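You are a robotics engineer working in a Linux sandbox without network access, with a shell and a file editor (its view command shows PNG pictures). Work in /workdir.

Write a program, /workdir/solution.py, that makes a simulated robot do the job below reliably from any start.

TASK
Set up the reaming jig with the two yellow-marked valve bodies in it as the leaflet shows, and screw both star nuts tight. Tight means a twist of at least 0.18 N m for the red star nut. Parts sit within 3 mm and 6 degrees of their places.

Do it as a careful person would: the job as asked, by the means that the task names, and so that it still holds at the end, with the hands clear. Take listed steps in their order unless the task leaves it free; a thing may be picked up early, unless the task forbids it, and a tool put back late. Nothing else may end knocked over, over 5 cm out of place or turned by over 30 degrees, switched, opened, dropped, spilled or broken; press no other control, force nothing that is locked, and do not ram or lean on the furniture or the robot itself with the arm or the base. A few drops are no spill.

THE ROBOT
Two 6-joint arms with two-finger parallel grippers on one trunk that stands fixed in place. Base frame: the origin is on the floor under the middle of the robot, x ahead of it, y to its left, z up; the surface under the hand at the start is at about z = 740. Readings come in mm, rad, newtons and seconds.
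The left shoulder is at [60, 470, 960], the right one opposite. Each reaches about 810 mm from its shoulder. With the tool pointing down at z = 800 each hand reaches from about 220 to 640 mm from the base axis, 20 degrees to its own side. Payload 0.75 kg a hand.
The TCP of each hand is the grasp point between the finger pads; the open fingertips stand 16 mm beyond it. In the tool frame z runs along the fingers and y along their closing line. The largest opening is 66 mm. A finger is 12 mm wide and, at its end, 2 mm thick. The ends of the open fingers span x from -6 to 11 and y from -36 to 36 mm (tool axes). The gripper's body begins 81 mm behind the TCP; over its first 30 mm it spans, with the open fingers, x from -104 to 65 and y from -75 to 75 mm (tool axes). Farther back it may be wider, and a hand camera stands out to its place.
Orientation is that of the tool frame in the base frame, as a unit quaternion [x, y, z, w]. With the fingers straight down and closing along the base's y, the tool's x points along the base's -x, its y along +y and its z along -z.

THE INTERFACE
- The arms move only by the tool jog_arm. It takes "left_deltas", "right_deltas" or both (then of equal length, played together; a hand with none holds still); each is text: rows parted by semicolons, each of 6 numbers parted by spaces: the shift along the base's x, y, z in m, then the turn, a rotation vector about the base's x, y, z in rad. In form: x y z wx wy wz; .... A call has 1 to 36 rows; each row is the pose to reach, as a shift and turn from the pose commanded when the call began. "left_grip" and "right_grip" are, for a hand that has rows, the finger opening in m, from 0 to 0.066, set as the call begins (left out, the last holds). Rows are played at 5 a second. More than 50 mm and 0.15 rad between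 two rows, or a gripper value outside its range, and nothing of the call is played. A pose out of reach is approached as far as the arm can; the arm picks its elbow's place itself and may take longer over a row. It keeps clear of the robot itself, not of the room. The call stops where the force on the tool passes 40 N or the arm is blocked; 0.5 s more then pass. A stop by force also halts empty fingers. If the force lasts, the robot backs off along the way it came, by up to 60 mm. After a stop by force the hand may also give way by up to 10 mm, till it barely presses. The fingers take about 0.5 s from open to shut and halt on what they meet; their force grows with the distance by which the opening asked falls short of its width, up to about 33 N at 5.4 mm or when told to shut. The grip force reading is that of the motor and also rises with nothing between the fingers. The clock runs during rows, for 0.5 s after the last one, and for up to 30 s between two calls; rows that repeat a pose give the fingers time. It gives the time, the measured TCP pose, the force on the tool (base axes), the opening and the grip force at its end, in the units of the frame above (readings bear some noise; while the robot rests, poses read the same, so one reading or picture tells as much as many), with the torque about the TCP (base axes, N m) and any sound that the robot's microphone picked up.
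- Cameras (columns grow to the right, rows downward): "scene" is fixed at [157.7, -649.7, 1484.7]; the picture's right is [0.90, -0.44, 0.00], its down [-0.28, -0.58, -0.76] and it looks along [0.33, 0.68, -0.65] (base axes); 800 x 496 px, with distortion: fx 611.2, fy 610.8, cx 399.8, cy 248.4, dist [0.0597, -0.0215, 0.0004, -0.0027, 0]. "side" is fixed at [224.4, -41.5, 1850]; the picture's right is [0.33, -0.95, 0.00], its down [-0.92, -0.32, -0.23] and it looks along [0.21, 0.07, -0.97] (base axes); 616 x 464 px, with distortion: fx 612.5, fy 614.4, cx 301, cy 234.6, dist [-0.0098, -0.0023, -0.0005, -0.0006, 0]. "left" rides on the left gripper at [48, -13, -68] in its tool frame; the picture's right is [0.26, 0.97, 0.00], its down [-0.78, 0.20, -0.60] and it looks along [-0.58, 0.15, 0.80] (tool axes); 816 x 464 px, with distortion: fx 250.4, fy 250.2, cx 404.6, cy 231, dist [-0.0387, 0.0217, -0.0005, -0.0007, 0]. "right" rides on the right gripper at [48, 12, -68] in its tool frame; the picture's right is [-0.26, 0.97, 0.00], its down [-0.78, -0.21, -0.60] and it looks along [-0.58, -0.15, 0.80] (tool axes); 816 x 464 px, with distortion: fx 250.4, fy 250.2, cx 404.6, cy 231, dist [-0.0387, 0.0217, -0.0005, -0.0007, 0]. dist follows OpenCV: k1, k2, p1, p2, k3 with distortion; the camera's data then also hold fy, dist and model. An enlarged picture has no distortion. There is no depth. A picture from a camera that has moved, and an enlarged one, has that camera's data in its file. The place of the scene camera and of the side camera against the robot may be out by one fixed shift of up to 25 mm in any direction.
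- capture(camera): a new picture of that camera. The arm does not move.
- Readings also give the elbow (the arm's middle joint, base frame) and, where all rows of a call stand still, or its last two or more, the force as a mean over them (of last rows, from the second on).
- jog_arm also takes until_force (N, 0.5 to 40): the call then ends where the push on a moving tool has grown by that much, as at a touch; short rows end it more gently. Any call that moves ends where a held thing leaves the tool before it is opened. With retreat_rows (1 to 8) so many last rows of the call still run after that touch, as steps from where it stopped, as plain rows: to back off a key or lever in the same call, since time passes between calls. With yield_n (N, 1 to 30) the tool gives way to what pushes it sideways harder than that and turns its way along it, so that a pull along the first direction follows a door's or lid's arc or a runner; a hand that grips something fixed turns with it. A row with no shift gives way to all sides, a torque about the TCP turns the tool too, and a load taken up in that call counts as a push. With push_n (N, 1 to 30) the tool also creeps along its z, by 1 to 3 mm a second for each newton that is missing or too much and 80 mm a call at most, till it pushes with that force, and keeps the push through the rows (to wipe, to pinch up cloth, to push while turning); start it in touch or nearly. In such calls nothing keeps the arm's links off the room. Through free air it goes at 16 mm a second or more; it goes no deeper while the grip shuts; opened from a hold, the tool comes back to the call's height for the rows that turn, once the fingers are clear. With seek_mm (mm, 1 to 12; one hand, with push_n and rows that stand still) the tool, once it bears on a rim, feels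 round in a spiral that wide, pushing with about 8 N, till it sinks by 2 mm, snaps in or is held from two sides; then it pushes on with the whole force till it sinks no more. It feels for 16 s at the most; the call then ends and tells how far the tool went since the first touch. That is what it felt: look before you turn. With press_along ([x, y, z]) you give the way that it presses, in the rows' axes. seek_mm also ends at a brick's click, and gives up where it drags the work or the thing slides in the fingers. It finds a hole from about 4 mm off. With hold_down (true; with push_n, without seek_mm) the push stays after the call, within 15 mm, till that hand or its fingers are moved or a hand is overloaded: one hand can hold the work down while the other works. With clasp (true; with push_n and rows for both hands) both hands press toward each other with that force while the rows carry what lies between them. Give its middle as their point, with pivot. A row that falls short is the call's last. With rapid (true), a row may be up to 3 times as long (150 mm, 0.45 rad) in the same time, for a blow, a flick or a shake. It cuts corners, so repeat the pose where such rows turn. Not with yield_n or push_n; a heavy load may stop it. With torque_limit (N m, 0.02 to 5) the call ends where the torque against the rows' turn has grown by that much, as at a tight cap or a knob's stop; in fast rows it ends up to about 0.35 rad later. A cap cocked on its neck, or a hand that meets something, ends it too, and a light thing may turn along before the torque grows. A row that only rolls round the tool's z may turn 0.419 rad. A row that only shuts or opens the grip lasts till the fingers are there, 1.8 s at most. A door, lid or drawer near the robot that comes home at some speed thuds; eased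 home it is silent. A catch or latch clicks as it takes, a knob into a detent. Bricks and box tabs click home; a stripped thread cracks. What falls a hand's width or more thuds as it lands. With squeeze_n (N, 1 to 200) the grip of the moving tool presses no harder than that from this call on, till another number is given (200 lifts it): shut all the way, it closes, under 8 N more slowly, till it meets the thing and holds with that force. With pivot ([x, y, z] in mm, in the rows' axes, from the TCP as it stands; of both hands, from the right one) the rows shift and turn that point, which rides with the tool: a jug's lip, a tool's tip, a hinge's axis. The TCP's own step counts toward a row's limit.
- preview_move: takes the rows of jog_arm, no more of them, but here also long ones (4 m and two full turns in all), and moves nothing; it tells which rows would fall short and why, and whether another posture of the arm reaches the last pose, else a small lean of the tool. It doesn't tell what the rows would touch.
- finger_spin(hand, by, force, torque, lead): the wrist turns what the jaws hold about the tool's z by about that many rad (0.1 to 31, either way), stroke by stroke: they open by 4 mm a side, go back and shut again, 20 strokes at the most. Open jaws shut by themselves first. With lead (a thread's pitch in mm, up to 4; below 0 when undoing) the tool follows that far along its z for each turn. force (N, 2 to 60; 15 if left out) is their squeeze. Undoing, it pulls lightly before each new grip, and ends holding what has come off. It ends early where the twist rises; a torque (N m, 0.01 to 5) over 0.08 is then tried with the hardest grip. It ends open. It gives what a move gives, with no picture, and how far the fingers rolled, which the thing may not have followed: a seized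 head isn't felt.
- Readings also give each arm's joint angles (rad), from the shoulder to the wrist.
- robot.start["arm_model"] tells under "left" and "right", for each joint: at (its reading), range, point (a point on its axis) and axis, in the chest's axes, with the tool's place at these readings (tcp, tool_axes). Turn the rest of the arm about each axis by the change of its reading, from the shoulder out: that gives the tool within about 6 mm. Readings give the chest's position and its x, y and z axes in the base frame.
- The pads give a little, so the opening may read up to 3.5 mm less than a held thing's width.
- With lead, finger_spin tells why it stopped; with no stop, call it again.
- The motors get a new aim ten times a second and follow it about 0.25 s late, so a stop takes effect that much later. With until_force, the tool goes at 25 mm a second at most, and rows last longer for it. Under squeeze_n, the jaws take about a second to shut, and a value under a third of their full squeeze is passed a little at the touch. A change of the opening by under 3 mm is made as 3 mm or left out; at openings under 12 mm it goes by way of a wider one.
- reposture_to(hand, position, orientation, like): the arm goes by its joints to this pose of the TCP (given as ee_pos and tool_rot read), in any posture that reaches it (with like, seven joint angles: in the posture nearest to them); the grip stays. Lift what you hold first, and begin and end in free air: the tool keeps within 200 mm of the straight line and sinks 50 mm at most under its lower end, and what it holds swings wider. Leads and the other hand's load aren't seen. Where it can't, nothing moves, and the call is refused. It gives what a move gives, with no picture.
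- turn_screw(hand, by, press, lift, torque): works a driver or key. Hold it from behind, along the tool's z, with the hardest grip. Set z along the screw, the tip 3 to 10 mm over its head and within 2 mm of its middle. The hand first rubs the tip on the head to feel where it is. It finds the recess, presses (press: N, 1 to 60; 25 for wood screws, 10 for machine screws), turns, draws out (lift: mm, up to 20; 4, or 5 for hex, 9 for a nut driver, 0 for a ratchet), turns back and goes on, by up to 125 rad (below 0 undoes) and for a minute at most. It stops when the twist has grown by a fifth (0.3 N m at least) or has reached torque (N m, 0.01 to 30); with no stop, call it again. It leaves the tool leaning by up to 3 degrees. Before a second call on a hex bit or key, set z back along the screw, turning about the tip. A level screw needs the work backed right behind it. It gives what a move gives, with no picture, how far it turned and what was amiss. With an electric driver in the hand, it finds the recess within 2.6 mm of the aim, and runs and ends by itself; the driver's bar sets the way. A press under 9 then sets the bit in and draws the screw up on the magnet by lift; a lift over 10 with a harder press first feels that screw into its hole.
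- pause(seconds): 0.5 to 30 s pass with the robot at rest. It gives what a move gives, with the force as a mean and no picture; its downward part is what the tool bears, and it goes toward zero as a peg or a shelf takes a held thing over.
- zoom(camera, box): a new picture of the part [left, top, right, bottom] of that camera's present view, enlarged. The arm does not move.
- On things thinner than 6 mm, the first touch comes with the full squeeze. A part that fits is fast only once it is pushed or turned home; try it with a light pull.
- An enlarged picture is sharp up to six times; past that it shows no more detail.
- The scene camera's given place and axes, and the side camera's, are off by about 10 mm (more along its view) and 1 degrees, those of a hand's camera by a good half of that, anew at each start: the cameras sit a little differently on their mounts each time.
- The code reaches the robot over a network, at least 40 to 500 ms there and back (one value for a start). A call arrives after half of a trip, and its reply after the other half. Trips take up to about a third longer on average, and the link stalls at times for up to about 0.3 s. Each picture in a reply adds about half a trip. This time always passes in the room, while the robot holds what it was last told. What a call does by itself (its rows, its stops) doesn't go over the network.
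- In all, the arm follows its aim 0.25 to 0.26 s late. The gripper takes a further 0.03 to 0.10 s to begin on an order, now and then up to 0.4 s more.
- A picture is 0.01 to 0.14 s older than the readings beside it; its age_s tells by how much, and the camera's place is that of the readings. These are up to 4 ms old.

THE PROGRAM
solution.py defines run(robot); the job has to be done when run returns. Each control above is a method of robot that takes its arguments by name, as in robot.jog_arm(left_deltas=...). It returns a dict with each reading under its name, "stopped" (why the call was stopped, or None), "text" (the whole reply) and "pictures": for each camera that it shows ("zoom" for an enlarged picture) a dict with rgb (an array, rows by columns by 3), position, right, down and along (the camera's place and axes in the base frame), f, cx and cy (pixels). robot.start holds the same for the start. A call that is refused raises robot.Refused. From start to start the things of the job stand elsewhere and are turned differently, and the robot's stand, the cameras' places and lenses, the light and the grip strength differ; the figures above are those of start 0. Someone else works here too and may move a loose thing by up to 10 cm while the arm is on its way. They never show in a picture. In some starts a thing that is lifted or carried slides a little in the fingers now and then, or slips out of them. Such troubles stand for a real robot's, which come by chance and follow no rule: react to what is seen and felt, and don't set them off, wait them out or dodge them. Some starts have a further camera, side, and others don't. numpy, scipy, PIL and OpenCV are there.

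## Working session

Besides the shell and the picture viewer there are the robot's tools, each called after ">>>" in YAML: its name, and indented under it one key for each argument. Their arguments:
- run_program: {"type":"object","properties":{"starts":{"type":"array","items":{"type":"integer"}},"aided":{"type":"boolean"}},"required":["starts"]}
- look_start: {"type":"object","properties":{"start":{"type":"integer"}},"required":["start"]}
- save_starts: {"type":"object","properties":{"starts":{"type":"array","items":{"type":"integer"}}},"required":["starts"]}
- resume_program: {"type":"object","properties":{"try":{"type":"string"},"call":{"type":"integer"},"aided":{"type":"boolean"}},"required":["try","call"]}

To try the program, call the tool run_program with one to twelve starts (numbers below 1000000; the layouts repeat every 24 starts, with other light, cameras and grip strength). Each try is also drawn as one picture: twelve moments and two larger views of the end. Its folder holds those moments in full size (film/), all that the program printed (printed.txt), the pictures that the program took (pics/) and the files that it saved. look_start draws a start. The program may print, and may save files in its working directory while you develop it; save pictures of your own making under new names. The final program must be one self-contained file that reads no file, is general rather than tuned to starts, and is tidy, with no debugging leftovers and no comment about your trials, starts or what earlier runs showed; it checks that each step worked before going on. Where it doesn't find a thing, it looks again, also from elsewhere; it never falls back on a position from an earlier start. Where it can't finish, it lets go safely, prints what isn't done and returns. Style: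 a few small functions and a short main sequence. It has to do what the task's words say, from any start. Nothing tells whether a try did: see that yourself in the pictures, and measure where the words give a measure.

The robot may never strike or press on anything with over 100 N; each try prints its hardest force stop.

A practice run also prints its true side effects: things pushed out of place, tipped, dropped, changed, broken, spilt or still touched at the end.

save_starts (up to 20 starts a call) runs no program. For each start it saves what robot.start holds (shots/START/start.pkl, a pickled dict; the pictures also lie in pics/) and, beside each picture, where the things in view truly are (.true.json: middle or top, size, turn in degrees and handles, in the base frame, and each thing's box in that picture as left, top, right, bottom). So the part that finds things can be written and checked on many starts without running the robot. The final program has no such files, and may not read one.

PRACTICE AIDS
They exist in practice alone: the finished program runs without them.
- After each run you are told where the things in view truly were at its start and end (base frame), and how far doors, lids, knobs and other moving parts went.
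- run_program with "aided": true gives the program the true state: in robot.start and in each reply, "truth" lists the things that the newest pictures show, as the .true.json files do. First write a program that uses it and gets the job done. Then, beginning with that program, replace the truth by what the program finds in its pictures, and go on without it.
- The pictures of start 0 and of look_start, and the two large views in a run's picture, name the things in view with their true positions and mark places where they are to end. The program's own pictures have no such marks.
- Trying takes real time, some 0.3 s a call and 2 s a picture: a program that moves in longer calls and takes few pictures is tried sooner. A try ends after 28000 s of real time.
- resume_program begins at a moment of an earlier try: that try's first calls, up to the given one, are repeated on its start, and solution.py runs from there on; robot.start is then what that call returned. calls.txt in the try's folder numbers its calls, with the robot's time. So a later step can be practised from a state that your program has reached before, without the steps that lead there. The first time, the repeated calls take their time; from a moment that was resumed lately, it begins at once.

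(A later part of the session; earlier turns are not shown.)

>>> run_program:
  starts: [183,189,223,173,224,229,231,236,245,247,255,260]

```text
start 183: the program ran to its end; ended at 2024 s after 850 calls; force stops 0; side effects: none; picture: runs/041_start183/film.png
truly, at the start (base frame, mm): black vee block middle [612.0, -65.0, 753.0], turned 70.0 degrees; black vee block middle [547.0, 183.0, 753.0], turned 124.0 degrees; black vee block middle [559.0, 286.0, 753.0], turned 78.0 degrees; black vee block middle [312.0, 154.0, 753.0], turned -159.0 degrees; black vee block middle [616.0, 223.0, 753.0], turned 112.0 degrees; black vee block middle [593.0, 17.0, 753.0], turned -41.0 degrees; blue bridge plate middle [367.0, -105.0, 746.0], turned 112.0 degrees; yellow-marked valve body middle [432.0, -464.0, 765.0], turned 43.0 degrees; guide pillar middle [466.0, 296.0, 789.0], turned -70.0 degrees; knurled guide bush middle [458.0, -302.0, 751.0], turned -118.0 degrees; thick brass washer middle [608.0, -243.0, 744.0], turned 134.0 degrees; yellow-marked valve body middle [614.0, -173.0, 765.0], turned 165.0 degrees; guide pillar middle [483.0, 249.0, 789.0], turned -70.0 degrees; knurled guide bush middle [529.0, -264.0, 751.0], turned 3.0 degrees; thick brass washer middle [345.0, -319.0, 744.0], turned -140.0 degrees; red star nut middle [596.0, -388.0, 750.0], turned 90.0 degrees
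truly, at the end (base frame, mm): black vee block middle [493.0, 0.0, 766.0], turned -90.0 degrees; black vee block middle [493.0, -100.0, 766.0], turned 90.0 degrees; black vee block middle [520.0, -73.0, 766.0], turned 0.0 degrees; black vee block middle [520.0, -27.0, 766.0], turned -180.0 degrees; black vee block middle [520.0, 27.0, 766.0], turned -180.0 degrees; black vee block middle [519.0, -127.0, 766.0], turned 0.0 degrees; blue bridge plate middle [521.0, -50.0, 829.0], turned -90.0 degrees; yellow-marked valve body middle [508.0, 1.0, 798.0], turned -90.0 degrees; guide pillar middle [520.0, 82.0, 792.0], turned -74.0 degrees; knurled guide bush middle [521.0, 1.0, 836.0], turned 120.0 degrees; thick brass washer middle [521.0, -152.0, 839.0], turned 178.0 degrees; yellow-marked valve body middle [508.0, -100.0, 798.0], turned -90.0 degrees; guide pillar middle [520.0, -182.0, 792.0], turned -94.0 degrees; knurled guide bush middle [521.0, -99.0, 835.0], turned -3.0 degrees; thick brass washer middle [521.0, 52.0, 839.0], turned 82.0 degrees; red star nut middle [520.0, -152.0, 853.0], turned -104.0 degrees

start 189: the program ran to its end; ended at 1898 s after 867 calls; force stops 0; side effects: none; picture: runs/041_start189/film.png
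truly, at the start (base frame, mm): black vee block middle [327.0, 158.0, 753.0], turned -76.0 degrees; black vee block middle [387.0, 85.0, 753.0], turned 95.0 degrees; black vee block middle [537.0, 176.0, 753.0], turned 53.0 degrees; black vee block middle [416.0, 34.0, 753.0], turned 149.0 degrees; black vee block middle [473.0, 181.0, 753.0], turned 160.0 degrees; black vee block middle [429.0, 114.0, 753.0], turned -130.0 degrees; blue bridge plate middle [329.0, -94.0, 746.0], turned 92.0 degrees; yellow-marked valve body middle [638.0, -82.0, 765.0], turned 83.0 degrees; guide pillar middle [587.0, 291.0, 789.0], turned -101.0 degrees; knurled guide bush middle [411.0, -197.0, 751.0], turned -24.0 degrees; thick brass washer middle [363.0, -319.0, 744.0], turned 149.0 degrees; yellow-marked valve body middle [351.0, -472.0, 765.0], turned -3.0 degrees; guide pillar middle [577.0, 242.0, 789.0], turned -101.0 degrees; knurled guide bush middle [544.0, -334.0, 751.0], turned 96.0 degrees; thick brass washer middle [487.0, -376.0, 744.0], turned -15.0 degrees; red star nut middle [518.0, -266.0, 750.0], turned 101.0 degrees
truly, at the end (base frame, mm): black vee block middle [520.0, 27.0, 766.0], turned 1.0 degrees; black vee block middle [493.0, -99.0, 766.0], turned 90.0 degrees; black vee block middle [493.0, 1.0, 766.0], turned 91.0 degrees; black vee block middle [521.0, -127.0, 766.0], turned 0.0 degrees; black vee block middle [520.0, -26.0, 766.0], turned 1.0 degrees; black vee block middle [520.0, -72.0, 766.0], turned -180.0 degrees; blue bridge plate middle [521.0, -50.0, 829.0], turned -90.0 degrees; yellow-marked valve body middle [509.0, -99.0, 798.0], turned -90.0 degrees; guide pillar middle [520.0, -182.0, 791.0], turned -99.0 degrees; knurled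 guide bush middle [521.0, 1.0, 836.0], turned 118.0 degrees; thick brass washer middle [520.0, 52.0, 839.0], turned 45.0 degrees; yellow-marked valve body middle [508.0, 1.0, 798.0], turned -89.0 degrees; guide pillar middle [520.0, 82.0, 792.0], turned -135.0 degrees; knurled guide bush middle [521.0, -99.0, 835.0], turned 119.0 degrees; thick brass washer middle [521.0, -152.0, 839.0], turned 37.0 degrees; red star nut middle [520.0, 52.0, 853.0], turned 79.0 degrees

start 223: the program ran to its end; ended at 1948 s after 936 calls; force stops 0; side effects: none; picture: runs/041_start223/film.png
truly, at the start (base frame, mm): black vee block middle [338.0, 211.0, 753.0], turned -23.0 degrees; black vee block middle [624.0, 265.0, 753.0], turned -160.0 degrees; black vee block middle [382.0, 127.0, 753.0], turned -14.0 degrees; black vee block middle [620.0, -239.0, 753.0], turned 9.0 degrees; black vee block middle [526.0, 213.0, 753.0], turned -65.0 degrees; black vee block middle [574.0, 60.0, 753.0], turned -87.0 degrees; blue bridge plate middle [370.0, -150.0, 746.0], turned -89.0 degrees; yellow-marked valve body middle [724.0, -294.0, 765.0], turned 6.0 degrees; guide pillar middle [464.0, 105.0, 789.0], turned -104.0 degrees; knurled guide bush middle [700.0, -421.0, 751.0], turned -63.0 degrees; thick brass washer middle [649.0, -329.0, 744.0], turned -133.0 degrees; yellow-marked valve body middle [431.0, -502.0, 765.0], turned 58.0 degrees; guide pillar middle [452.0, 57.0, 789.0], turned -104.0 degrees; knurled guide bush middle [309.0, -155.0, 751.0], turned -151.0 degrees; thick brass washer middle [381.0, -420.0, 744.0], turned 75.0 degrees; red star nut middle [378.0, -339.0, 750.0], turned -166.0 degrees
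truly, at the end (base frame, mm): black vee block middle [520.0, -127.0, 766.0], turned 0.0 degrees; black vee block middle [520.0, -173.0, 766.0], turned -180.0 degrees; black vee block middle [520.0, -227.0, 766.0], turned -180.0 degrees; black vee block middle [493.0, -199.0, 766.0], turned -90.0 degrees; black vee block middle [520.0, -73.0, 766.0], turned 0.0 degrees; black vee block middle [493.0, -100.0, 766.0], turned -90.0 degrees; blue bridge plate middle [521.0, -150.0, 829.0], turned -90.0 degrees; yellow-marked valve body middle [508.0, -199.0, 798.0], turned -90.0 degrees; guide pillar middle [520.0, -282.0, 792.0], turned -35.0 degrees; knurled guide bush middle [521.0, -199.0, 836.0], turned -46.0 degrees; thick brass washer middle [520.0, -252.0, 839.0], turned -100.0 degrees; yellow-marked valve body middle [508.0, -100.0, 798.0], turned -90.0 degrees; guide pillar middle [520.0, -18.0, 791.0], turned 166.0 degrees; knurled guide bush middle [521.0, -100.0, 836.0], turned -88.0 degrees; thick brass washer middle [520.0, -48.0, 840.0], turned -34.0 degrees; red star nut middle [520.0, -252.0, 853.0], turned -13.0 degrees

start 173: the program ran to its end; ended at 2099 s after 1006 calls; force stops 0; side effects: none; picture: runs/041_start173/film.png
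truly, at the start (base frame, mm): black vee block middle [475.0, 329.0, 753.0], turned 99.0 degrees; black vee block middle [606.0, 92.0, 753.0], turned 79.0 degrees; black vee block middle [390.0, 161.0, 753.0], turned -93.0 degrees; black vee block middle [607.0, -75.0, 753.0], turned 131.0 degrees; black vee block middle [328.0, 117.0, 753.0], turned -65.0 degrees; black vee block middle [443.0, 66.0, 753.0], turned -122.0 degrees; blue bridge plate middle [396.0, -127.0, 746.0], turned 91.0 degrees; yellow-marked valve body middle [557.0, -307.0, 765.0], turned 158.0 degrees; guide pillar middle [542.0, 244.0, 789.0], turned -99.0 degrees; knurled guide bush middle [614.0, -135.0, 751.0], turned 60.0 degrees; thick brass washer middle [623.0, -207.0, 744.0], turned 150.0 degrees; yellow-marked valve body middle [503.0, -422.0, 765.0], turned -148.0 degrees; guide pillar middle [535.0, 195.0, 789.0], turned -99.0 degrees; knurled guide bush middle [327.0, -218.0, 751.0], turned -88.0 degrees; thick brass washer middle [312.0, -316.0, 744.0], turned 5.0 degrees; red star nut middle [397.0, -492.0, 750.0], turned -59.0 degrees
truly, at the end (base frame, mm): black vee block middle [520.0, -27.0, 766.0], turned 0.0 degrees; black vee block middle [493.0, -99.0, 766.0], turned 90.0 degrees; black vee block middle [520.0, 27.0, 766.0], turned 0.0 degrees; black vee block middle [520.0, -73.0, 766.0], turned 0.0 degrees; black vee block middle [521.0, -127.0, 766.0], turned -180.0 degrees; black vee block middle [493.0, 0.0, 766.0], turned -90.0 degrees; blue bridge plate middle [519.0, -51.0, 829.0], turned 90.0 degrees; yellow-marked valve body middle [509.0, -99.0, 798.0], turned -90.0 degrees; guide pillar middle [520.0, -182.0, 792.0], turned -108.0 degrees; knurled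 guide bush middle [520.0, -101.0, 836.0], turned -176.0 degrees; thick brass washer middle [521.0, -152.0, 839.0], turned 171.0 degrees; yellow-marked valve body middle [508.0, 1.0, 798.0], turned -90.0 degrees; guide pillar middle [520.0, 82.0, 792.0], turned -124.0 degrees; knurled guide bush middle [519.0, -1.0, 836.0], turned 119.0 degrees; thick brass washer middle [519.0, 52.0, 840.0], turned -79.0 degrees; red star nut middle [520.0, 52.0, 854.0], turned 55.0 degrees

start 224: the program ran to its end; ended at 1735 s after 889 calls; force stops 0; side effects: none; picture: runs/041_start224/film.png
truly, at the start (base frame, mm): black vee block middle [459.0, 187.0, 753.0], turned -26.0 degrees; black vee block middle [624.0, 406.0, 753.0], turned -19.0 degrees; black vee block middle [461.0, 111.0, 753.0], turned 148.0 degrees; black vee block middle [491.0, 496.0, 753.0], turned -75.0 degrees; black vee block middle [651.0, 100.0, 753.0], turned -54.0 degrees; black vee block middle [672.0, 339.0, 753.0], turned 38.0 degrees; blue bridge plate middle [385.0, 36.0, 746.0], turned -93.0 degrees; yellow-marked valve body middle [657.0, 39.0, 765.0], turned 4.0 degrees; guide pillar middle [517.0, 354.0, 789.0], turned -120.0 degrees; knurled guide bush middle [612.0, -267.0, 751.0], turned 105.0 degrees; thick brass washer middle [597.0, -177.0, 744.0], turned -129.0 degrees; yellow-marked valve body middle [755.0, -189.0, 765.0], turned 95.0 degrees; guide pillar middle [491.0, 311.0, 789.0], turned -120.0 degrees; knurled guide bush middle [467.0, -264.0, 751.0], turned 31.0 degrees; thick brass washer middle [493.0, -186.0, 744.0], turned 51.0 degrees; red star nut middle [388.0, -263.0, 750.0], turned -106.0 degrees
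truly, at the end (base frame, mm): black vee block middle [570.0, 177.0, 766.0], turned -180.0 degrees; black vee block middle [570.0, 124.0, 766.0], turned 0.0 degrees; black vee block middle [543.0, 50.0, 766.0], turned -90.0 degrees; black vee block middle [570.0, 23.0, 766.0], turned 0.0 degrees; black vee block middle [543.0, 150.0, 766.0], turned -90.0 degrees; black vee block middle [570.0, 77.0, 766.0], turned 0.0 degrees; blue bridge plate middle [571.0, 99.0, 830.0], turned -90.0 degrees; yellow-marked valve body middle [558.0, 50.0, 798.0], turned -90.0 degrees; guide pillar middle [570.0, 232.0, 792.0], turned 166.0 degrees; knurled guide bush middle [612.0, -267.0, 751.0], turned 105.0 degrees; thick brass washer middle [597.0, -177.0, 744.0], turned -129.0 degrees; yellow-marked valve body middle [558.0, 150.0, 798.0], turned -90.0 degrees; guide pillar middle [570.0, -32.0, 792.0], turned -98.0 degrees; knurled guide bush middle [571.0, 49.0, 836.0], turned 82.0 degrees; thick brass washer middle [493.0, -186.0, 744.0], turned 51.0 degrees; red star nut middle [388.0, -263.0, 750.0], turned -106.0 degrees

start 229: the program ran to its end; ended at 2000 s after 876 calls; force stops 1, the hardest at 40 N; side effects: none; picture: runs/041_start229/film.png
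truly, at the start (base frame, mm): black vee block middle [392.0, 371.0, 753.0], turned -5.0 degrees; black vee block middle [559.0, 237.0, 753.0], turned -100.0 degrees; black vee block middle [530.0, 466.0, 753.0], turned 92.0 degrees; black vee block middle [395.0, 235.0, 753.0], turned 46.0 degrees; black vee block middle [611.0, 107.0, 753.0], turned 173.0 degrees; black vee block middle [545.0, 349.0, 753.0], turned 102.0 degrees; blue bridge plate middle [376.0, 17.0, 746.0], turned -116.0 degrees; yellow-marked valve body middle [615.0, -10.0, 765.0], turned -141.0 degrees; guide pillar middle [647.0, 295.0, 789.0], turned -103.0 degrees; knurled guide bush middle [492.0, -240.0, 751.0], turned 73.0 degrees; thick brass washer middle [655.0, -344.0, 744.0], turned 129.0 degrees; yellow-marked valve body middle [476.0, -441.0, 765.0], turned 82.0 degrees; guide pillar middle [636.0, 246.0, 789.0], turned -103.0 degrees; knurled guide bush middle [447.0, -323.0, 751.0], turned 11.0 degrees; thick brass washer middle [433.0, -158.0, 744.0], turned -155.0 degrees; red star nut middle [401.0, -383.0, 750.0], turned -13.0 degrees
truly, at the end (base frame, mm): black vee block middle [520.0, -77.0, 766.0], turned 180.0 degrees; black vee block middle [520.0, 24.0, 766.0], turned 0.0 degrees; black vee block middle [520.0, 77.0, 766.0], turned -180.0 degrees; black vee block middle [493.0, -49.0, 766.0], turned -90.0 degrees; black vee block middle [493.0, 51.0, 766.0], turned -90.0 degrees; black vee block middle [521.0, -22.0, 766.0], turned 0.0 degrees; blue bridge plate middle [521.0, 0.0, 829.0], turned -90.0 degrees; yellow-marked valve body middle [509.0, -49.0, 798.0], turned -90.0 degrees; guide pillar middle [520.0, -132.0, 791.0], turned -158.0 degrees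; knurled guide bush middle [521.0, -49.0, 835.0], turned 44.0 degrees; thick brass washer middle [520.0, -102.0, 839.0], turned 159.0 degrees; yellow-marked valve body middle [508.0, 51.0, 798.0], turned -90.0 degrees; guide pillar middle [520.0, 132.0, 792.0], turned -141.0 degrees; knurled guide bush middle [521.0, 51.0, 836.0], turned 132.0 degrees; thick brass washer middle [521.0, 102.0, 839.0], turned -140.0 degrees; red star nut middle [520.0, -102.0, 853.0], turned 64.0 degrees

start 231: the program ran to its end; ended at 2008 s after 884 calls; force stops 0; side effects: none; picture: runs/041_start231/film.png
truly, at the start (base frame, mm): black vee block middle [612.0, -65.0, 753.0], turned 70.0 degrees; black vee block middle [547.0, 183.0, 753.0], turned 124.0 degrees; black vee block middle [559.0, 286.0, 753.0], turned 78.0 degrees; black vee block middle [312.0, 154.0, 753.0], turned -159.0 degrees; black vee block middle [616.0, 223.0, 753.0], turned 112.0 degrees; black vee block middle [593.0, 17.0, 753.0], turned -41.0 degrees; blue bridge plate middle [367.0, -105.0, 746.0], turned 112.0 degrees; yellow-marked valve body middle [432.0, -464.0, 765.0], turned 43.0 degrees; guide pillar middle [466.0, 296.0, 789.0], turned -70.0 degrees; knurled guide bush middle [458.0, -302.0, 751.0], turned -118.0 degrees; thick brass washer middle [608.0, -243.0, 744.0], turned 134.0 degrees; yellow-marked valve body middle [614.0, -173.0, 765.0], turned 165.0 degrees; guide pillar middle [483.0, 249.0, 789.0], turned -70.0 degrees; knurled guide bush middle [529.0, -264.0, 751.0], turned 3.0 degrees; thick brass washer middle [345.0, -319.0, 744.0], turned -140.0 degrees; red star nut middle [596.0, -388.0, 750.0], turned 90.0 degrees
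truly, at the end (base frame, mm): black vee block middle [493.0, 0.0, 766.0], turned 90.0 degrees; black vee block middle [520.0, -27.0, 766.0], turned 0.0 degrees; black vee block middle [520.0, 27.0, 766.0], turned -180.0 degrees; black vee block middle [493.0, -99.0, 766.0], turned -90.0 degrees; black vee block middle [520.0, -73.0, 766.0], turned -180.0 degrees; black vee block middle [520.0, -127.0, 766.0], turned -180.0 degrees; blue bridge plate middle [521.0, -50.0, 829.0], turned -90.0 degrees; yellow-marked valve body middle [508.0, 0.0, 798.0], turned -90.0 degrees; guide pillar middle [520.0, 82.0, 792.0], turned -81.0 degrees; knurled guide bush middle [521.0, 1.0, 836.0], turned 121.0 degrees; thick brass washer middle [520.0, -152.0, 839.0], turned 162.0 degrees; yellow-marked valve body middle [509.0, -100.0, 798.0], turned -90.0 degrees; guide pillar middle [520.0, -182.0, 791.0], turned -96.0 degrees; knurled guide bush middle [521.0, -99.0, 835.0], turned -10.0 degrees; thick brass washer middle [521.0, 52.0, 839.0], turned 83.0 degrees; red star nut middle [520.0, -152.0, 853.0], turned -92.0 degrees

start 236: the program ran to its end; ended at 1824 s after 844 calls; force stops 0; side effects: none; picture: runs/041_start236/film.png
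truly, at the start (base frame, mm): black vee block middle [632.0, 268.0, 753.0], turned 50.0 degrees; black vee block middle [296.0, 49.0, 753.0], turned -140.0 degrees; black vee block middle [329.0, 361.0, 753.0], turned 69.0 degrees; black vee block middle [448.0, 83.0, 753.0], turned 68.0 degrees; black vee block middle [663.0, 162.0, 753.0], turned -157.0 degrees; black vee block middle [479.0, 379.0, 753.0], turned 102.0 degrees; blue bridge plate middle [369.0, 160.0, 746.0], turned -84.0 degrees; yellow-marked valve body middle [613.0, -16.0, 765.0], turned 95.0 degrees; guide pillar middle [616.0, 469.0, 789.0], turned -94.0 degrees; knurled guide bush middle [548.0, -234.0, 751.0], turned 37.0 degrees; thick brass washer middle [463.0, -185.0, 744.0], turned -48.0 degrees; yellow-marked valve body middle [656.0, 91.0, 765.0], turned 99.0 degrees; guide pillar middle [613.0, 420.0, 789.0], turned -94.0 degrees; knurled guide bush middle [487.0, -46.0, 751.0], turned 4.0 degrees; thick brass washer middle [296.0, 171.0, 744.0], turned -177.0 degrees; red star nut middle [633.0, -122.0, 750.0], turned -84.0 degrees
truly, at the end (base frame, mm): black vee block middle [520.0, 73.0, 766.0], turned 0.0 degrees; black vee block middle [520.0, 227.0, 766.0], turned 0.0 degrees; black vee block middle [493.0, 100.0, 766.0], turned -90.0 degrees; black vee block middle [493.0, 200.0, 766.0], turned 90.0 degrees; black vee block middle [520.0, 174.0, 766.0], turned -180.0 degrees; black vee block middle [520.0, 128.0, 766.0], turned 0.0 degrees; blue bridge plate middle [520.0, 151.0, 829.0], turned -90.0 degrees; yellow-marked valve body middle [508.0, 200.0, 798.0], turned -90.0 degrees; guide pillar middle [520.0, 282.0, 792.0], turned -173.0 degrees; knurled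 guide bush middle [520.0, 101.0, 835.0], turned 91.0 degrees; thick brass washer middle [521.0, 252.0, 839.0], turned 1.0 degrees; yellow-marked valve body middle [509.0, 100.0, 798.0], turned -90.0 degrees; guide pillar middle [520.0, 18.0, 792.0], turned 103.0 degrees; knurled guide bush middle [520.0, 201.0, 836.0], turned 74.0 degrees; thick brass washer middle [520.0, 49.0, 839.0], turned -65.0 degrees; red star nut middle [520.0, 48.0, 853.0], turned 54.0 degrees

start 245: the program ran to its end; ended at 1817 s after 830 calls; force stops 0; side effects: none; picture: runs/041_start245/film.png
truly, at the start (base frame, mm): black vee block middle [474.0, 329.0, 753.0], turned 99.0 degrees; black vee block middle [606.0, 92.0, 753.0], turned 79.0 degrees; black vee block middle [390.0, 161.0, 753.0], turned -93.0 degrees; black vee block middle [607.0, -75.0, 753.0], turned 131.0 degrees; black vee block middle [328.0, 117.0, 753.0], turned -65.0 degrees; black vee block middle [443.0, 66.0, 753.0], turned -122.0 degrees; blue bridge plate middle [396.0, -127.0, 746.0], turned 91.0 degrees; yellow-marked valve body middle [557.0, -307.0, 765.0], turned 158.0 degrees; guide pillar middle [542.0, 245.0, 789.0], turned -99.0 degrees; knurled guide bush middle [614.0, -135.0, 751.0], turned 60.0 degrees; thick brass washer middle [623.0, -207.0, 744.0], turned 150.0 degrees; yellow-marked valve body middle [504.0, -422.0, 765.0], turned -148.0 degrees; guide pillar middle [535.0, 195.0, 789.0], turned -99.0 degrees; knurled guide bush middle [327.0, -218.0, 751.0], turned -88.0 degrees; thick brass washer middle [312.0, -316.0, 744.0], turned 5.0 degrees; red star nut middle [397.0, -491.0, 750.0], turned -59.0 degrees
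truly, at the end (base frame, mm): black vee block middle [520.0, 27.0, 766.0], turned -180.0 degrees; black vee block middle [493.0, -99.0, 766.0], turned -90.0 degrees; black vee block middle [520.0, -27.0, 766.0], turned -180.0 degrees; black vee block middle [493.0, 1.0, 766.0], turned 90.0 degrees; black vee block middle [521.0, -127.0, 766.0], turned -180.0 degrees; black vee block middle [521.0, -73.0, 766.0], turned 0.0 degrees; blue bridge plate middle [520.0, -50.0, 829.0], turned 90.0 degrees; yellow-marked valve body middle [508.0, 1.0, 798.0], turned -90.0 degrees; guide pillar middle [521.0, -182.0, 792.0], turned -137.0 degrees; knurled guide bush middle [521.0, -100.0, 835.0], turned 119.0 degrees; thick brass washer middle [520.0, -152.0, 839.0], turned 171.0 degrees; yellow-marked valve body middle [509.0, -99.0, 798.0], turned -90.0 degrees; guide pillar middle [520.0, 82.0, 791.0], turned -126.0 degrees; knurled guide bush middle [520.0, 1.0, 836.0], turned 75.0 degrees; thick brass washer middle [521.0, 52.0, 839.0], turned -137.0 degrees; red star nut middle [520.0, 52.0, 853.0], turned -166.0 degrees

start 247: the program ran to its end; ended at 1916 s after 965 calls; force stops 0; side effects: none; picture: runs/041_start247/film.png
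truly, at the start (base frame, mm): black vee block middle [338.0, 211.0, 753.0], turned -23.0 degrees; black vee block middle [624.0, 265.0, 753.0], turned -160.0 degrees; black vee block middle [382.0, 127.0, 753.0], turned -14.0 degrees; black vee block middle [620.0, -239.0, 753.0], turned 9.0 degrees; black vee block middle [526.0, 213.0, 753.0], turned -65.0 degrees; black vee block middle [574.0, 60.0, 753.0], turned -87.0 degrees; blue bridge plate middle [370.0, -150.0, 746.0], turned -89.0 degrees; yellow-marked valve body middle [724.0, -294.0, 765.0], turned 6.0 degrees; guide pillar middle [464.0, 105.0, 789.0], turned -104.0 degrees; knurled guide bush middle [700.0, -421.0, 751.0], turned -63.0 degrees; thick brass washer middle [649.0, -329.0, 744.0], turned -133.0 degrees; yellow-marked valve body middle [431.0, -502.0, 765.0], turned 58.0 degrees; guide pillar middle [452.0, 57.0, 789.0], turned -104.0 degrees; knurled guide bush middle [310.0, -155.0, 751.0], turned -151.0 degrees; thick brass washer middle [381.0, -419.0, 744.0], turned 75.0 degrees; red star nut middle [378.0, -338.0, 750.0], turned -166.0 degrees
truly, at the end (base frame, mm): black vee block middle [520.0, -73.0, 766.0], turned 0.0 degrees; black vee block middle [520.0, -173.0, 766.0], turned -180.0 degrees; black vee block middle [520.0, -126.0, 766.0], turned 0.0 degrees; black vee block middle [494.0, -199.0, 766.0], turned -90.0 degrees; black vee block middle [521.0, -227.0, 766.0], turned -180.0 degrees; black vee block middle [493.0, -99.0, 766.0], turned -90.0 degrees; blue bridge plate middle [521.0, -149.0, 829.0], turned -90.0 degrees; yellow-marked valve body middle [509.0, -199.0, 798.0], turned -90.0 degrees; guide pillar middle [520.0, -282.0, 791.0], turned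 -31.0 degrees; knurled guide bush middle [521.0, -199.0, 835.0], turned -45.0 degrees; thick brass washer middle [520.0, -48.0, 839.0], turned -94.0 degrees; yellow-marked valve body middle [508.0, -99.0, 798.0], turned -90.0 degrees; guide pillar middle [520.0, -18.0, 792.0], turned 173.0 degrees; knurled guide bush middle [521.0, -99.0, 836.0], turned -118.0 degrees; thick brass washer middle [521.0, -251.0, 839.0], turned 116.0 degrees; red star nut middle [520.0, -252.0, 853.0], turned -9.0 degrees

start 255: the program ran to its end; ended at 1863 s after 854 calls; force stops 0; side effects: none; picture: runs/041_start255/film.png
truly, at the start (base frame, mm): black vee block middle [612.0, -65.0, 753.0], turned 70.0 degrees; black vee block middle [547.0, 183.0, 753.0], turned 124.0 degrees; black vee block middle [559.0, 286.0, 753.0], turned 78.0 degrees; black vee block middle [312.0, 154.0, 753.0], turned -159.0 degrees; black vee block middle [616.0, 223.0, 753.0], turned 112.0 degrees; black vee block middle [593.0, 17.0, 753.0], turned -41.0 degrees; blue bridge plate middle [367.0, -105.0, 746.0], turned 112.0 degrees; yellow-marked valve body middle [432.0, -464.0, 765.0], turned 43.0 degrees; guide pillar middle [466.0, 296.0, 789.0], turned -70.0 degrees; knurled guide bush middle [458.0, -302.0, 751.0], turned -118.0 degrees; thick brass washer middle [608.0, -243.0, 744.0], turned 134.0 degrees; yellow-marked valve body middle [614.0, -173.0, 765.0], turned 165.0 degrees; guide pillar middle [483.0, 249.0, 789.0], turned -70.0 degrees; knurled guide bush middle [529.0, -264.0, 751.0], turned 3.0 degrees; thick brass washer middle [345.0, -319.0, 744.0], turned -140.0 degrees; red star nut middle [596.0, -388.0, 750.0], turned 90.0 degrees
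truly, at the end (base frame, mm): black vee block middle [493.0, 0.0, 766.0], turned 90.0 degrees; black vee block middle [520.0, -73.0, 766.0], turned 0.0 degrees; black vee block middle [520.0, 27.0, 766.0], turned -180.0 degrees; black vee block middle [520.0, -27.0, 766.0], turned -180.0 degrees; black vee block middle [493.0, -100.0, 766.0], turned 90.0 degrees; black vee block middle [520.0, -127.0, 766.0], turned 0.0 degrees; blue bridge plate middle [521.0, -50.0, 829.0], turned -90.0 degrees; yellow-marked valve body middle [508.0, 1.0, 798.0], turned -90.0 degrees; guide pillar middle [520.0, 82.0, 792.0], turned -75.0 degrees; knurled guide bush middle [521.0, 0.0, 836.0], turned 120.0 degrees; thick brass washer middle [520.0, -153.0, 839.0], turned 177.0 degrees; yellow-marked valve body middle [509.0, -100.0, 798.0], turned -90.0 degrees; guide pillar middle [520.0, -182.0, 791.0], turned -96.0 degrees; knurled guide bush middle [521.0, -100.0, 835.0], turned -14.0 degrees; thick brass washer middle [520.0, 52.0, 839.0], turned 82.0 degrees; red star nut middle [520.0, -152.0, 853.0], turned -68.0 degrees

start 260: the program ran to its end; ended at 1801 s after 924 calls; force stops 0; side effects: none; picture: runs/041_start260/film.png
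truly, at the start (base frame, mm): black vee block middle [632.0, 268.0, 753.0], turned 50.0 degrees; black vee block middle [296.0, 49.0, 753.0], turned -140.0 degrees; black vee block middle [329.0, 361.0, 753.0], turned 69.0 degrees; black vee block middle [448.0, 83.0, 753.0], turned 68.0 degrees; black vee block middle [663.0, 162.0, 753.0], turned -157.0 degrees; black vee block middle [479.0, 379.0, 753.0], turned 102.0 degrees; blue bridge plate middle [369.0, 160.0, 746.0], turned -84.0 degrees; yellow-marked valve body middle [613.0, -16.0, 765.0], turned 95.0 degrees; guide pillar middle [616.0, 469.0, 789.0], turned -94.0 degrees; knurled guide bush middle [548.0, -234.0, 751.0], turned 37.0 degrees; thick brass washer middle [463.0, -185.0, 744.0], turned -48.0 degrees; yellow-marked valve body middle [656.0, 91.0, 765.0], turned 99.0 degrees; guide pillar middle [613.0, 420.0, 789.0], turned -94.0 degrees; knurled guide bush middle [487.0, -46.0, 751.0], turned 4.0 degrees; thick brass washer middle [296.0, 171.0, 744.0], turned -177.0 degrees; red star nut middle [633.0, -122.0, 750.0], turned -84.0 degrees
truly, at the end (base frame, mm): black vee block middle [520.0, 73.0, 766.0], turned 0.0 degrees; black vee block middle [520.0, 228.0, 766.0], turned 0.0 degrees; black vee block middle [493.0, 100.0, 766.0], turned -90.0 degrees; black vee block middle [519.0, 173.0, 766.0], turned 0.0 degrees; black vee block middle [493.0, 200.0, 766.0], turned -90.0 degrees; black vee block middle [520.0, 127.0, 766.0], turned 0.0 degrees; blue bridge plate middle [521.0, 150.0, 829.0], turned -90.0 degrees; yellow-marked valve body middle [508.0, 200.0, 798.0], turned -90.0 degrees; guide pillar middle [520.0, 18.0, 792.0], turned -24.0 degrees; knurled guide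 bush middle [521.0, 100.0, 835.0], turned 94.0 degrees; thick brass washer middle [521.0, 253.0, 839.0], turned 6.0 degrees; yellow-marked valve body middle [508.0, 100.0, 798.0], turned -90.0 degrees; guide pillar middle [520.0, 282.0, 792.0], turned 114.0 degrees; knurled guide bush middle [521.0, 200.0, 836.0], turned 75.0 degrees; thick brass washer middle [521.0, 48.0, 839.0], turned -86.0 degrees; red star nut middle [520.0, 48.0, 853.0], turned 70.0 degrees
```

```bash
cd /workdir; ls; grep -nE "NOTE|TROUBLE|MOVE" runs/041_start224/log.txt | tail -80
```

```text
__pycache__
aims.py
b8.pkl
build.py
cal_030_start1.pkl
cal_030_start2.pkl
cal_all.pkl
calls.py
col1.py
crop.py
dev.py
dev_solution.py
dev_stress.py
devlog.py
devrun.py
dims.py
dims2.py
ed.py
ends.py
ex1.py
final.py
final_039.py
fing0.py
fing1.py
fits_029_start1.pkl
fits_029_start4.pkl
fr.pkl
fric.py
fric2.py
fric3.py
fric4.py
fric5.py
hull.py
hull12.pkl
hull5.pkl
kin.py
layouts.pkl
layouts.py
lg.py
m.py
meas1.py
meas2.py
meas3.py
meas4.py
meas5.py
mem.txt
mm.py
mont.py
mont2.py
mounts.pkl
moved.pkl
o1.txt
o2.txt
pics
prev.npy
rec.py
resub.py
rp.py
runs
seats
shots
solution.py
src
src_015
src_022
src_030
src_034
src_037
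src_038
src_039
start0
sv
t1.py
t10.py
t11.py
t12.py
t13.py
t14.py
t15.py
t16.py
t17.py
t18.py
t19.py
t2.py
t20.py
t21.py
t22.py
t23.py
t24.py
t25.py
t26.py
t27.py
t28.py
t29.py
t3.py
t30.py
t31.py
t32.py
t33.py
t34.py
t35.py
t36.py
t37.py
t38.py
t39.py
t4.py
t40.py
t41.py
t42.py
t43.py
t44.py
t45.py
t46.py
t47.py
t48.py
t49.py
t5.py
t6.py
t7.py
t8.py
t9.py
t_arm.py
t_bench.py
t_plan.py
t_see.py
tl.py
tq.py
view
vis.py
wrap.py
38:  32    61 MOVE vee block <495.4 473.8 739.1 y103.9 t0.0> [77.0 10.0] <574.1 1.9 753.0 y0.0 t0.0> left 14 6.01 <492.6 485.0 763.1 y-76.1 t45.0> <562.5 1.9 776.9 y0.0 t45.0>
51:  61   140 MOVE vee block <463.3 164.3 739.9 y154.5 t0.2> [-77.0 10.0] <574.1 155.9 753.0 y0.0 t0.0> left 30 7.75 <460.4 158.3 772.2 y-115.5 t44.8> <574.1 162.7 785.3 y90.0 t45.0>
62:  83   187 MOVE vee block <465.7 88.2 739.4 y147.5 t0.1> [50.0 -17.0] <547.1 28.9 753.0 y-90.0 t0.0> left 30 2.65 <466.7 89.9 772.4 y57.6 t23.0> <545.2 28.9 786.0 y-180.0 t23.0>
79: 123   248 MOVE vee block <679.2 317.8 739.2 y37.6 t0.3> [23.0 10.0] <574.1 55.9 753.0 y0.0 t0.0> left 30 4.28 <676.9 320.6 772.3 y127.4 t30.2> <574.1 59.5 786.1 y90.0 t30.0>
90: 147   293 MOVE vee block <628.2 384.0 739.1 y160.9 t0.1> [-23.0 10.0] <574.1 101.9 753.0 y0.0 t0.0> left 14 2.48 <620.4 386.7 766.0 y-19.2 t23.0> <565.9 101.9 779.9 y0.0 t23.0>
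101: 172   347 MOVE vee block <655.5 77.6 738.6 y126.0 t0.4> relay <460.0 80.0 740.0 y90.0 t0.0> left 14 9.07 <650.5 79.7 769.6 y126.1 t32.7> <460.0 83.6 769.6 y90.0 t30.0>
107: 180   363 NOTE ease
112: 191   381 MOVE vee block <460.7 79.6 739.6 y89.8 t0.0> [-50.0 -17.0] <547.1 128.9 753.0 y-90.0 t0.0> left 14 1.03 <460.7 76.2 767.1 y89.8 t0.0> <547.1 125.5 780.5 y90.0 t0.0>
122: 211   412 MOVE guide pillar <494.4 289.6 758.9 y59.7 t1.3> [132.0 10.0] <574.1 -53.1 760.0 y-90.0 t0.0> left 12 4.91 <487.9 298.8 823.7 y-52.3 t53.8> <561.6 -51.4 824.5 y-7.5 t55.0>
135: 239   472 MOVE guide pillar <519.4 332.2 758.8 y59.7 t1.2> [-132.0 10.0] <574.0 210.9 760.0 y-90.0 t0.0> left 12 0.16 <522.2 331.3 829.7 y164.7 t6.9> <574.0 209.4 831.0 y90.0 t8.0>
145: 268   523 MOVE valve body <659.5 29.6 740.2 y4.0 t0.1> relay <401.2 230.0 739.2 y-90.0 t0.0> left 27 9.87 <650.7 37.7 792.8 y-55.9 t38.9> <410.4 235.3 790.4 y-150.0 t37.0>
154: 289   571 MOVE valve body <401.0 229.5 740.8 y-89.7 t0.2> [50.0 10.0] <574.1 28.9 773.0 y-90.0 t0.0> left 27 2.42 <390.1 229.5 791.5 y0.4 t40.8> <563.0 28.9 823.6 y0.0 t41.0>
187: 410   749 MOVE valve body <747.6 -213.7 740.9 y95.2 t0.1> relay <460.0 -121.2 739.2 y180.0 t0.0> right 27 11.38 <734.6 -214.4 792.1 y-9.8 t46.4> <457.0 -132.5 789.1 y75.0 t45.0>
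195: 433   809 MOVE valve body <458.5 -116.3 742.1 y-179.7 t0.5> [-50.0 10.0] <574.1 128.9 773.0 y-90.0 t0.0> left 27 2.45 <455.6 -106.6 793.4 y-74.9 t36.6> <563.9 126.2 824.2 y15.0 t37.0>
206: 458   865 MOVE bridge plate <389.9 14.8 739.9 y87.1 t0.3> [0.0 10.0] <574.1 78.9 824.0 y-90.0 t0.0> left 40 1.70 <390.4 24.3 756.5 y-92.9 t30.3> <574.1 88.4 840.7 y-90.0 t30.0>
212: 466   886 NOTE ease
219: 485   916 MOVE guide bush <471.0 -284.2 739.3 y0.0 t0.0> [50.0 10.0] <574.1 28.9 825.0 y-90.0 t0.0> right 30 3.78 <460.3 -279.8 764.7 y-22.5 t45.0> <564.1 23.1 850.4 y30.0 t45.0>
231: 508   967 TROUBLE no hand can take the guide bush
232: 508   967 TROUBLE no hand can take the guide bush
233: 508   967 TROUBLE no hand can take the guide bush
234: 508   967 TROUBLE no hand can take the guide bush
235: 508   967 NOTE step back guide bush no hand can take the guide bush
236: 508   967 MOVE guide bush <574.1 28.9 825.0 y52.2 t0.0> relay <390.0 0.0 740.0 y0.0 t0.0> left 30 4.27 <569.4 37.1 852.7 y-60.3 t30.0> <393.6 8.7 767.7 y-112.5 t30.0>
246: 531  1020 MOVE bridge plate <574.1 78.9 824.0 y90.0 t0.0> relay <390.0 280.0 740.0 y90.0 t0.0> left 40 5.27 <574.1 88.4 840.7 y-90.0 t30.0> <390.0 270.6 756.7 y90.0 t30.0>
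254: 550  1056 MOVE guide pillar <574.1 -53.1 760.0 y104.6 t0.0> relay <450.0 -380.0 754.0 y0.0 t0.0> right 12 5.73 <569.4 -61.2 828.7 y59.6 t30.0> <459.1 -377.6 822.7 y-165.0 t30.0>
262: 573  1106 MOVE valve body <574.1 28.9 773.0 y-90.0 t0.0> relay <492.0 442.0 739.2 y135.0 t0.0> left 27 5.34 <565.0 31.4 825.2 y-15.0 t30.0> <500.2 446.8 791.4 y-150.0 t30.0>
268: 584  1132 NOTE ease
272: 597  1159 MOVE guide pillar <449.9 -379.9 754.3 y-119.9 t0.1> [132.0 10.0] <574.1 -53.1 760.0 y-90.0 t0.0> right 12 1.60 <458.5 -376.3 823.0 y-157.4 t29.9> <569.4 -61.3 828.7 y60.0 t30.0>
281: 621  1206 MOVE valve body <493.2 442.8 739.2 y134.5 t0.5> [50.0 10.0] <574.1 28.9 773.0 y-90.0 t0.0> left 27 1.41 <501.1 447.7 791.4 y-150.7 t29.8> <565.0 31.4 825.2 y-15.0 t30.0>
291: 646  1261 MOVE bridge plate <390.8 279.8 741.0 y-90.5 t0.2> [0.0 10.0] <574.1 78.9 824.0 y-90.0 t0.0> left 40 1.40 <390.7 270.3 757.6 y89.4 t30.2> <574.1 88.4 840.7 y-90.0 t30.0>
302: 675  1313 MOVE guide bush <391.1 -1.3 740.3 y-0.2 t0.4> [50.0 10.0] <574.1 28.9 825.0 y-90.0 t0.0> left 30 1.47 <394.5 7.5 768.0 y-112.9 t30.0> <569.4 37.1 852.7 y-60.0 t30.0>
314: 702  1356 TROUBLE no hand can take the guide bush
315: 702  1356 TROUBLE no hand can take the guide bush
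316: 702  1356 TROUBLE no hand can take the guide bush
317: 702  1356 TROUBLE no hand can take the guide bush
318: 702  1356 NOTE step back guide bush no hand can take the guide bush
319: 702  1356 TROUBLE no hand can take the guide bush
320: 702  1356 TROUBLE no hand can take the guide bush
321: 702  1356 TROUBLE no hand can take the guide bush
322: 702  1356 TROUBLE no hand can take the guide bush
323: 702  1356 NOTE step back guide bush no hand can take the guide bush
324: 702  1356 MOVE guide bush <574.1 28.9 825.0 y52.6 t0.0> relay <390.0 0.0 740.0 y0.0 t0.0> left 30 4.27 <570.5 37.6 852.7 y-67.4 t30.0> <393.6 8.7 767.7 y-112.5 t30.0>
334: 723  1394 MOVE bridge plate <574.1 78.9 824.0 y90.0 t0.0> relay <390.0 280.0 740.0 y90.0 t0.0> left 40 5.27 <574.1 88.4 840.7 y-90.0 t30.0> <390.0 270.6 756.7 y90.0 t30.0>
341: 741  1429 MOVE guide pillar <574.1 -53.1 760.0 y97.7 t0.0> relay <450.0 -380.0 754.0 y0.0 t0.0> right 12 5.70 <569.4 -61.3 828.7 y60.2 t30.0> <459.1 -377.6 822.7 y-165.0 t30.0>
350: 763  1477 MOVE valve body <574.1 28.9 773.0 y-90.0 t0.0> relay <492.0 442.0 739.2 y135.0 t0.0> left 27 5.33 <565.0 31.4 825.2 y-15.0 t30.0> <500.2 446.8 791.4 y-150.0 t30.0>
359: 787  1531 MOVE guide pillar <450.6 -379.1 754.6 y-127.7 t0.2> [132.0 10.0] <574.1 -53.1 760.0 y-90.0 t0.0> right 12 1.59 <459.2 -375.7 823.3 y-157.7 t29.8> <569.4 -61.3 828.7 y60.0 t30.0>
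369: 813  1580 MOVE valve body <491.9 441.8 739.3 y134.8 t0.3> [50.0 10.0] <574.1 28.9 773.0 y-90.0 t0.0> left 27 1.42 <500.1 446.7 791.4 y-150.4 t30.2> <565.0 31.4 825.2 y-15.0 t30.0>
379: 837  1634 MOVE bridge plate <390.5 279.9 740.4 y-90.3 t0.2> [0.0 10.0] <574.1 78.9 824.0 y-90.0 t0.0> left 40 1.39 <390.5 270.4 757.0 y89.6 t30.1> <574.1 88.4 840.7 y-90.0 t30.0>
389: 863  1682 MOVE guide bush <391.7 -1.6 740.3 y7.8 t0.5> [50.0 10.0] <574.1 28.9 825.0 y-90.0 t0.0> left 30 1.47 <395.1 7.4 767.9 y-112.4 t30.3> <570.5 37.6 852.7 y-67.5 t30.0>
400: 885  1719 TROUBLE no hand can take the guide bush
401: 885  1719 TROUBLE no hand can take the guide bush
402: 885  1719 TROUBLE no hand can take the guide bush
403: 885  1719 TROUBLE no hand can take the guide bush
404: 885  1719 NOTE step back guide bush no hand can take the guide bush
405: 885  1719 TROUBLE no hand can take the guide bush
406: 885  1719 TROUBLE no hand can take the guide bush
407: 885  1719 TROUBLE no hand can take the guide bush
408: 885  1719 TROUBLE no hand can take the guide bush
409: 885  1719 NOTE FAILED no hand can take the guide bush
410: 889  1735 NOTE end
```

```bash
cd /workdir; for d in runs/041_*; do echo "== $d"; grep -E "TROUBLE|NOTE DONE" $d/log.txt | cut -c1-200; cat $d/printed.txt | tail -3; done
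```

```text
== runs/041_start173
  82   176 TROUBLE the vee block has gone
 161   335 TROUBLE stopped in row 4 (left hand): the held thing left the tool; the commanded pose is now the measured one
 231   478 TROUBLE the vee block is not between the fingers
 409   841 TROUBLE stopped in row 1 (right hand): the held thing left the tool; the commanded pose is now the measured one
 433   900 TROUBLE stopped in row 3 (right hand): the held thing left the tool; the commanded pose is now the measured one
 549  1118 TROUBLE the bridge plate is not in its seat
 981  2055 TROUBLE the arm fell short
 990  2073 TROUBLE the arm fell short
 999  2085 TROUBLE the arm fell short
== runs/041_start183
 240   552 TROUBLE the vee block is askew in the fingers
 845  2006 NOTE DONE
== runs/041_start189
  36    91 TROUBLE the vee block has gone
 215   432 TROUBLE the vee block is not in its seat
 862  1881 NOTE DONE
== runs/041_start223
 459   920 TROUBLE stopped in row 1 (right hand): the held thing left the tool; the commanded pose is now the measured one
 905  1896 TROUBLE the arm fell short
 914  1911 TROUBLE the arm fell short
 929  1934 TROUBLE the arm fell short
== runs/041_start224
 508   967 TROUBLE no hand can take the guide bush
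 508   967 TROUBLE no hand can take the guide bush
 508   967 TROUBLE no hand can take the guide bush
 508   967 TROUBLE no hand can take the guide bush
 702  1356 TROUBLE no hand can take the guide bush
 702  1356 TROUBLE no hand can take the guide bush
 702  1356 TROUBLE no hand can take the guide bush
 702  1356 TROUBLE no hand can take the guide bush
 702  1356 TROUBLE no hand can take the guide bush
 702  1356 TROUBLE no hand can take the guide bush
 702  1356 TROUBLE no hand can take the guide bush
 702  1356 TROUBLE no hand can take the guide bush
 885  1719 TROUBLE no hand can take the guide bush
 885  1719 TROUBLE no hand can take the guide bush
 885  1719 TROUBLE no hand can take the guide bush
 885  1719 TROUBLE no hand can take the guide bush
 885  1719 TROUBLE no hand can take the guide bush
 885  1719 TROUBLE no hand can take the guide bush
 885  1719 TROUBLE no hand can take the guide bush
 885  1719 TROUBLE no hand can take the guide bush
== runs/041_start229
 332   724 TROUBLE stopped in row 6 (right hand): the force on the tool passed its limit at 40 N (the readings are from after the stop); the commanded pose is now the measured one
 872  1985 NOTE DONE
== runs/041_start231
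 103   231 TROUBLE stopped in row 4 (left hand): the held thing left the tool; the commanded pose is now the measured one
 145   318 TROUBLE stopped in row 8 (right hand): the held thing left the tool; the commanded pose is now the measured one
 262   572 TROUBLE the vee block is askew in the fingers
 277   601 TROUBLE the vee block lies otherwise
 439   957 TROUBLE the valve body lies otherwise
 879  1991 NOTE DONE
== runs/041_start236
 204   390 TROUBLE stopped in row 1 (left hand): the held thing left the tool; the commanded pose is now the measured one
 415   810 TROUBLE the washer has gone
 840  1812 NOTE DONE
== runs/041_start245
 825  1801 NOTE DONE
== runs/041_start247
 186   363 TROUBLE the vee block has gone
 200   396 TROUBLE stopped in row 5 (right hand): the held thing left the tool; the commanded pose is now the measured one
 452   874 TROUBLE stopped in row 7 (right hand): the held thing left the tool; the commanded pose is now the measured one
 940  1871 TROUBLE the arm fell short
 959  1900 NOTE DONE
== runs/041_start255
 250   518 TROUBLE the vee block is not between the fingers
 849  1847 NOTE DONE
== runs/041_start260
 132   231 TROUBLE the vee block is askew in the fingers
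 144   248 TROUBLE the vee block lies otherwise
 211   366 TROUBLE the guide pillar does not go in
 229   394 TROUBLE the guide pillar does not show
 920  1790 NOTE DONE
```

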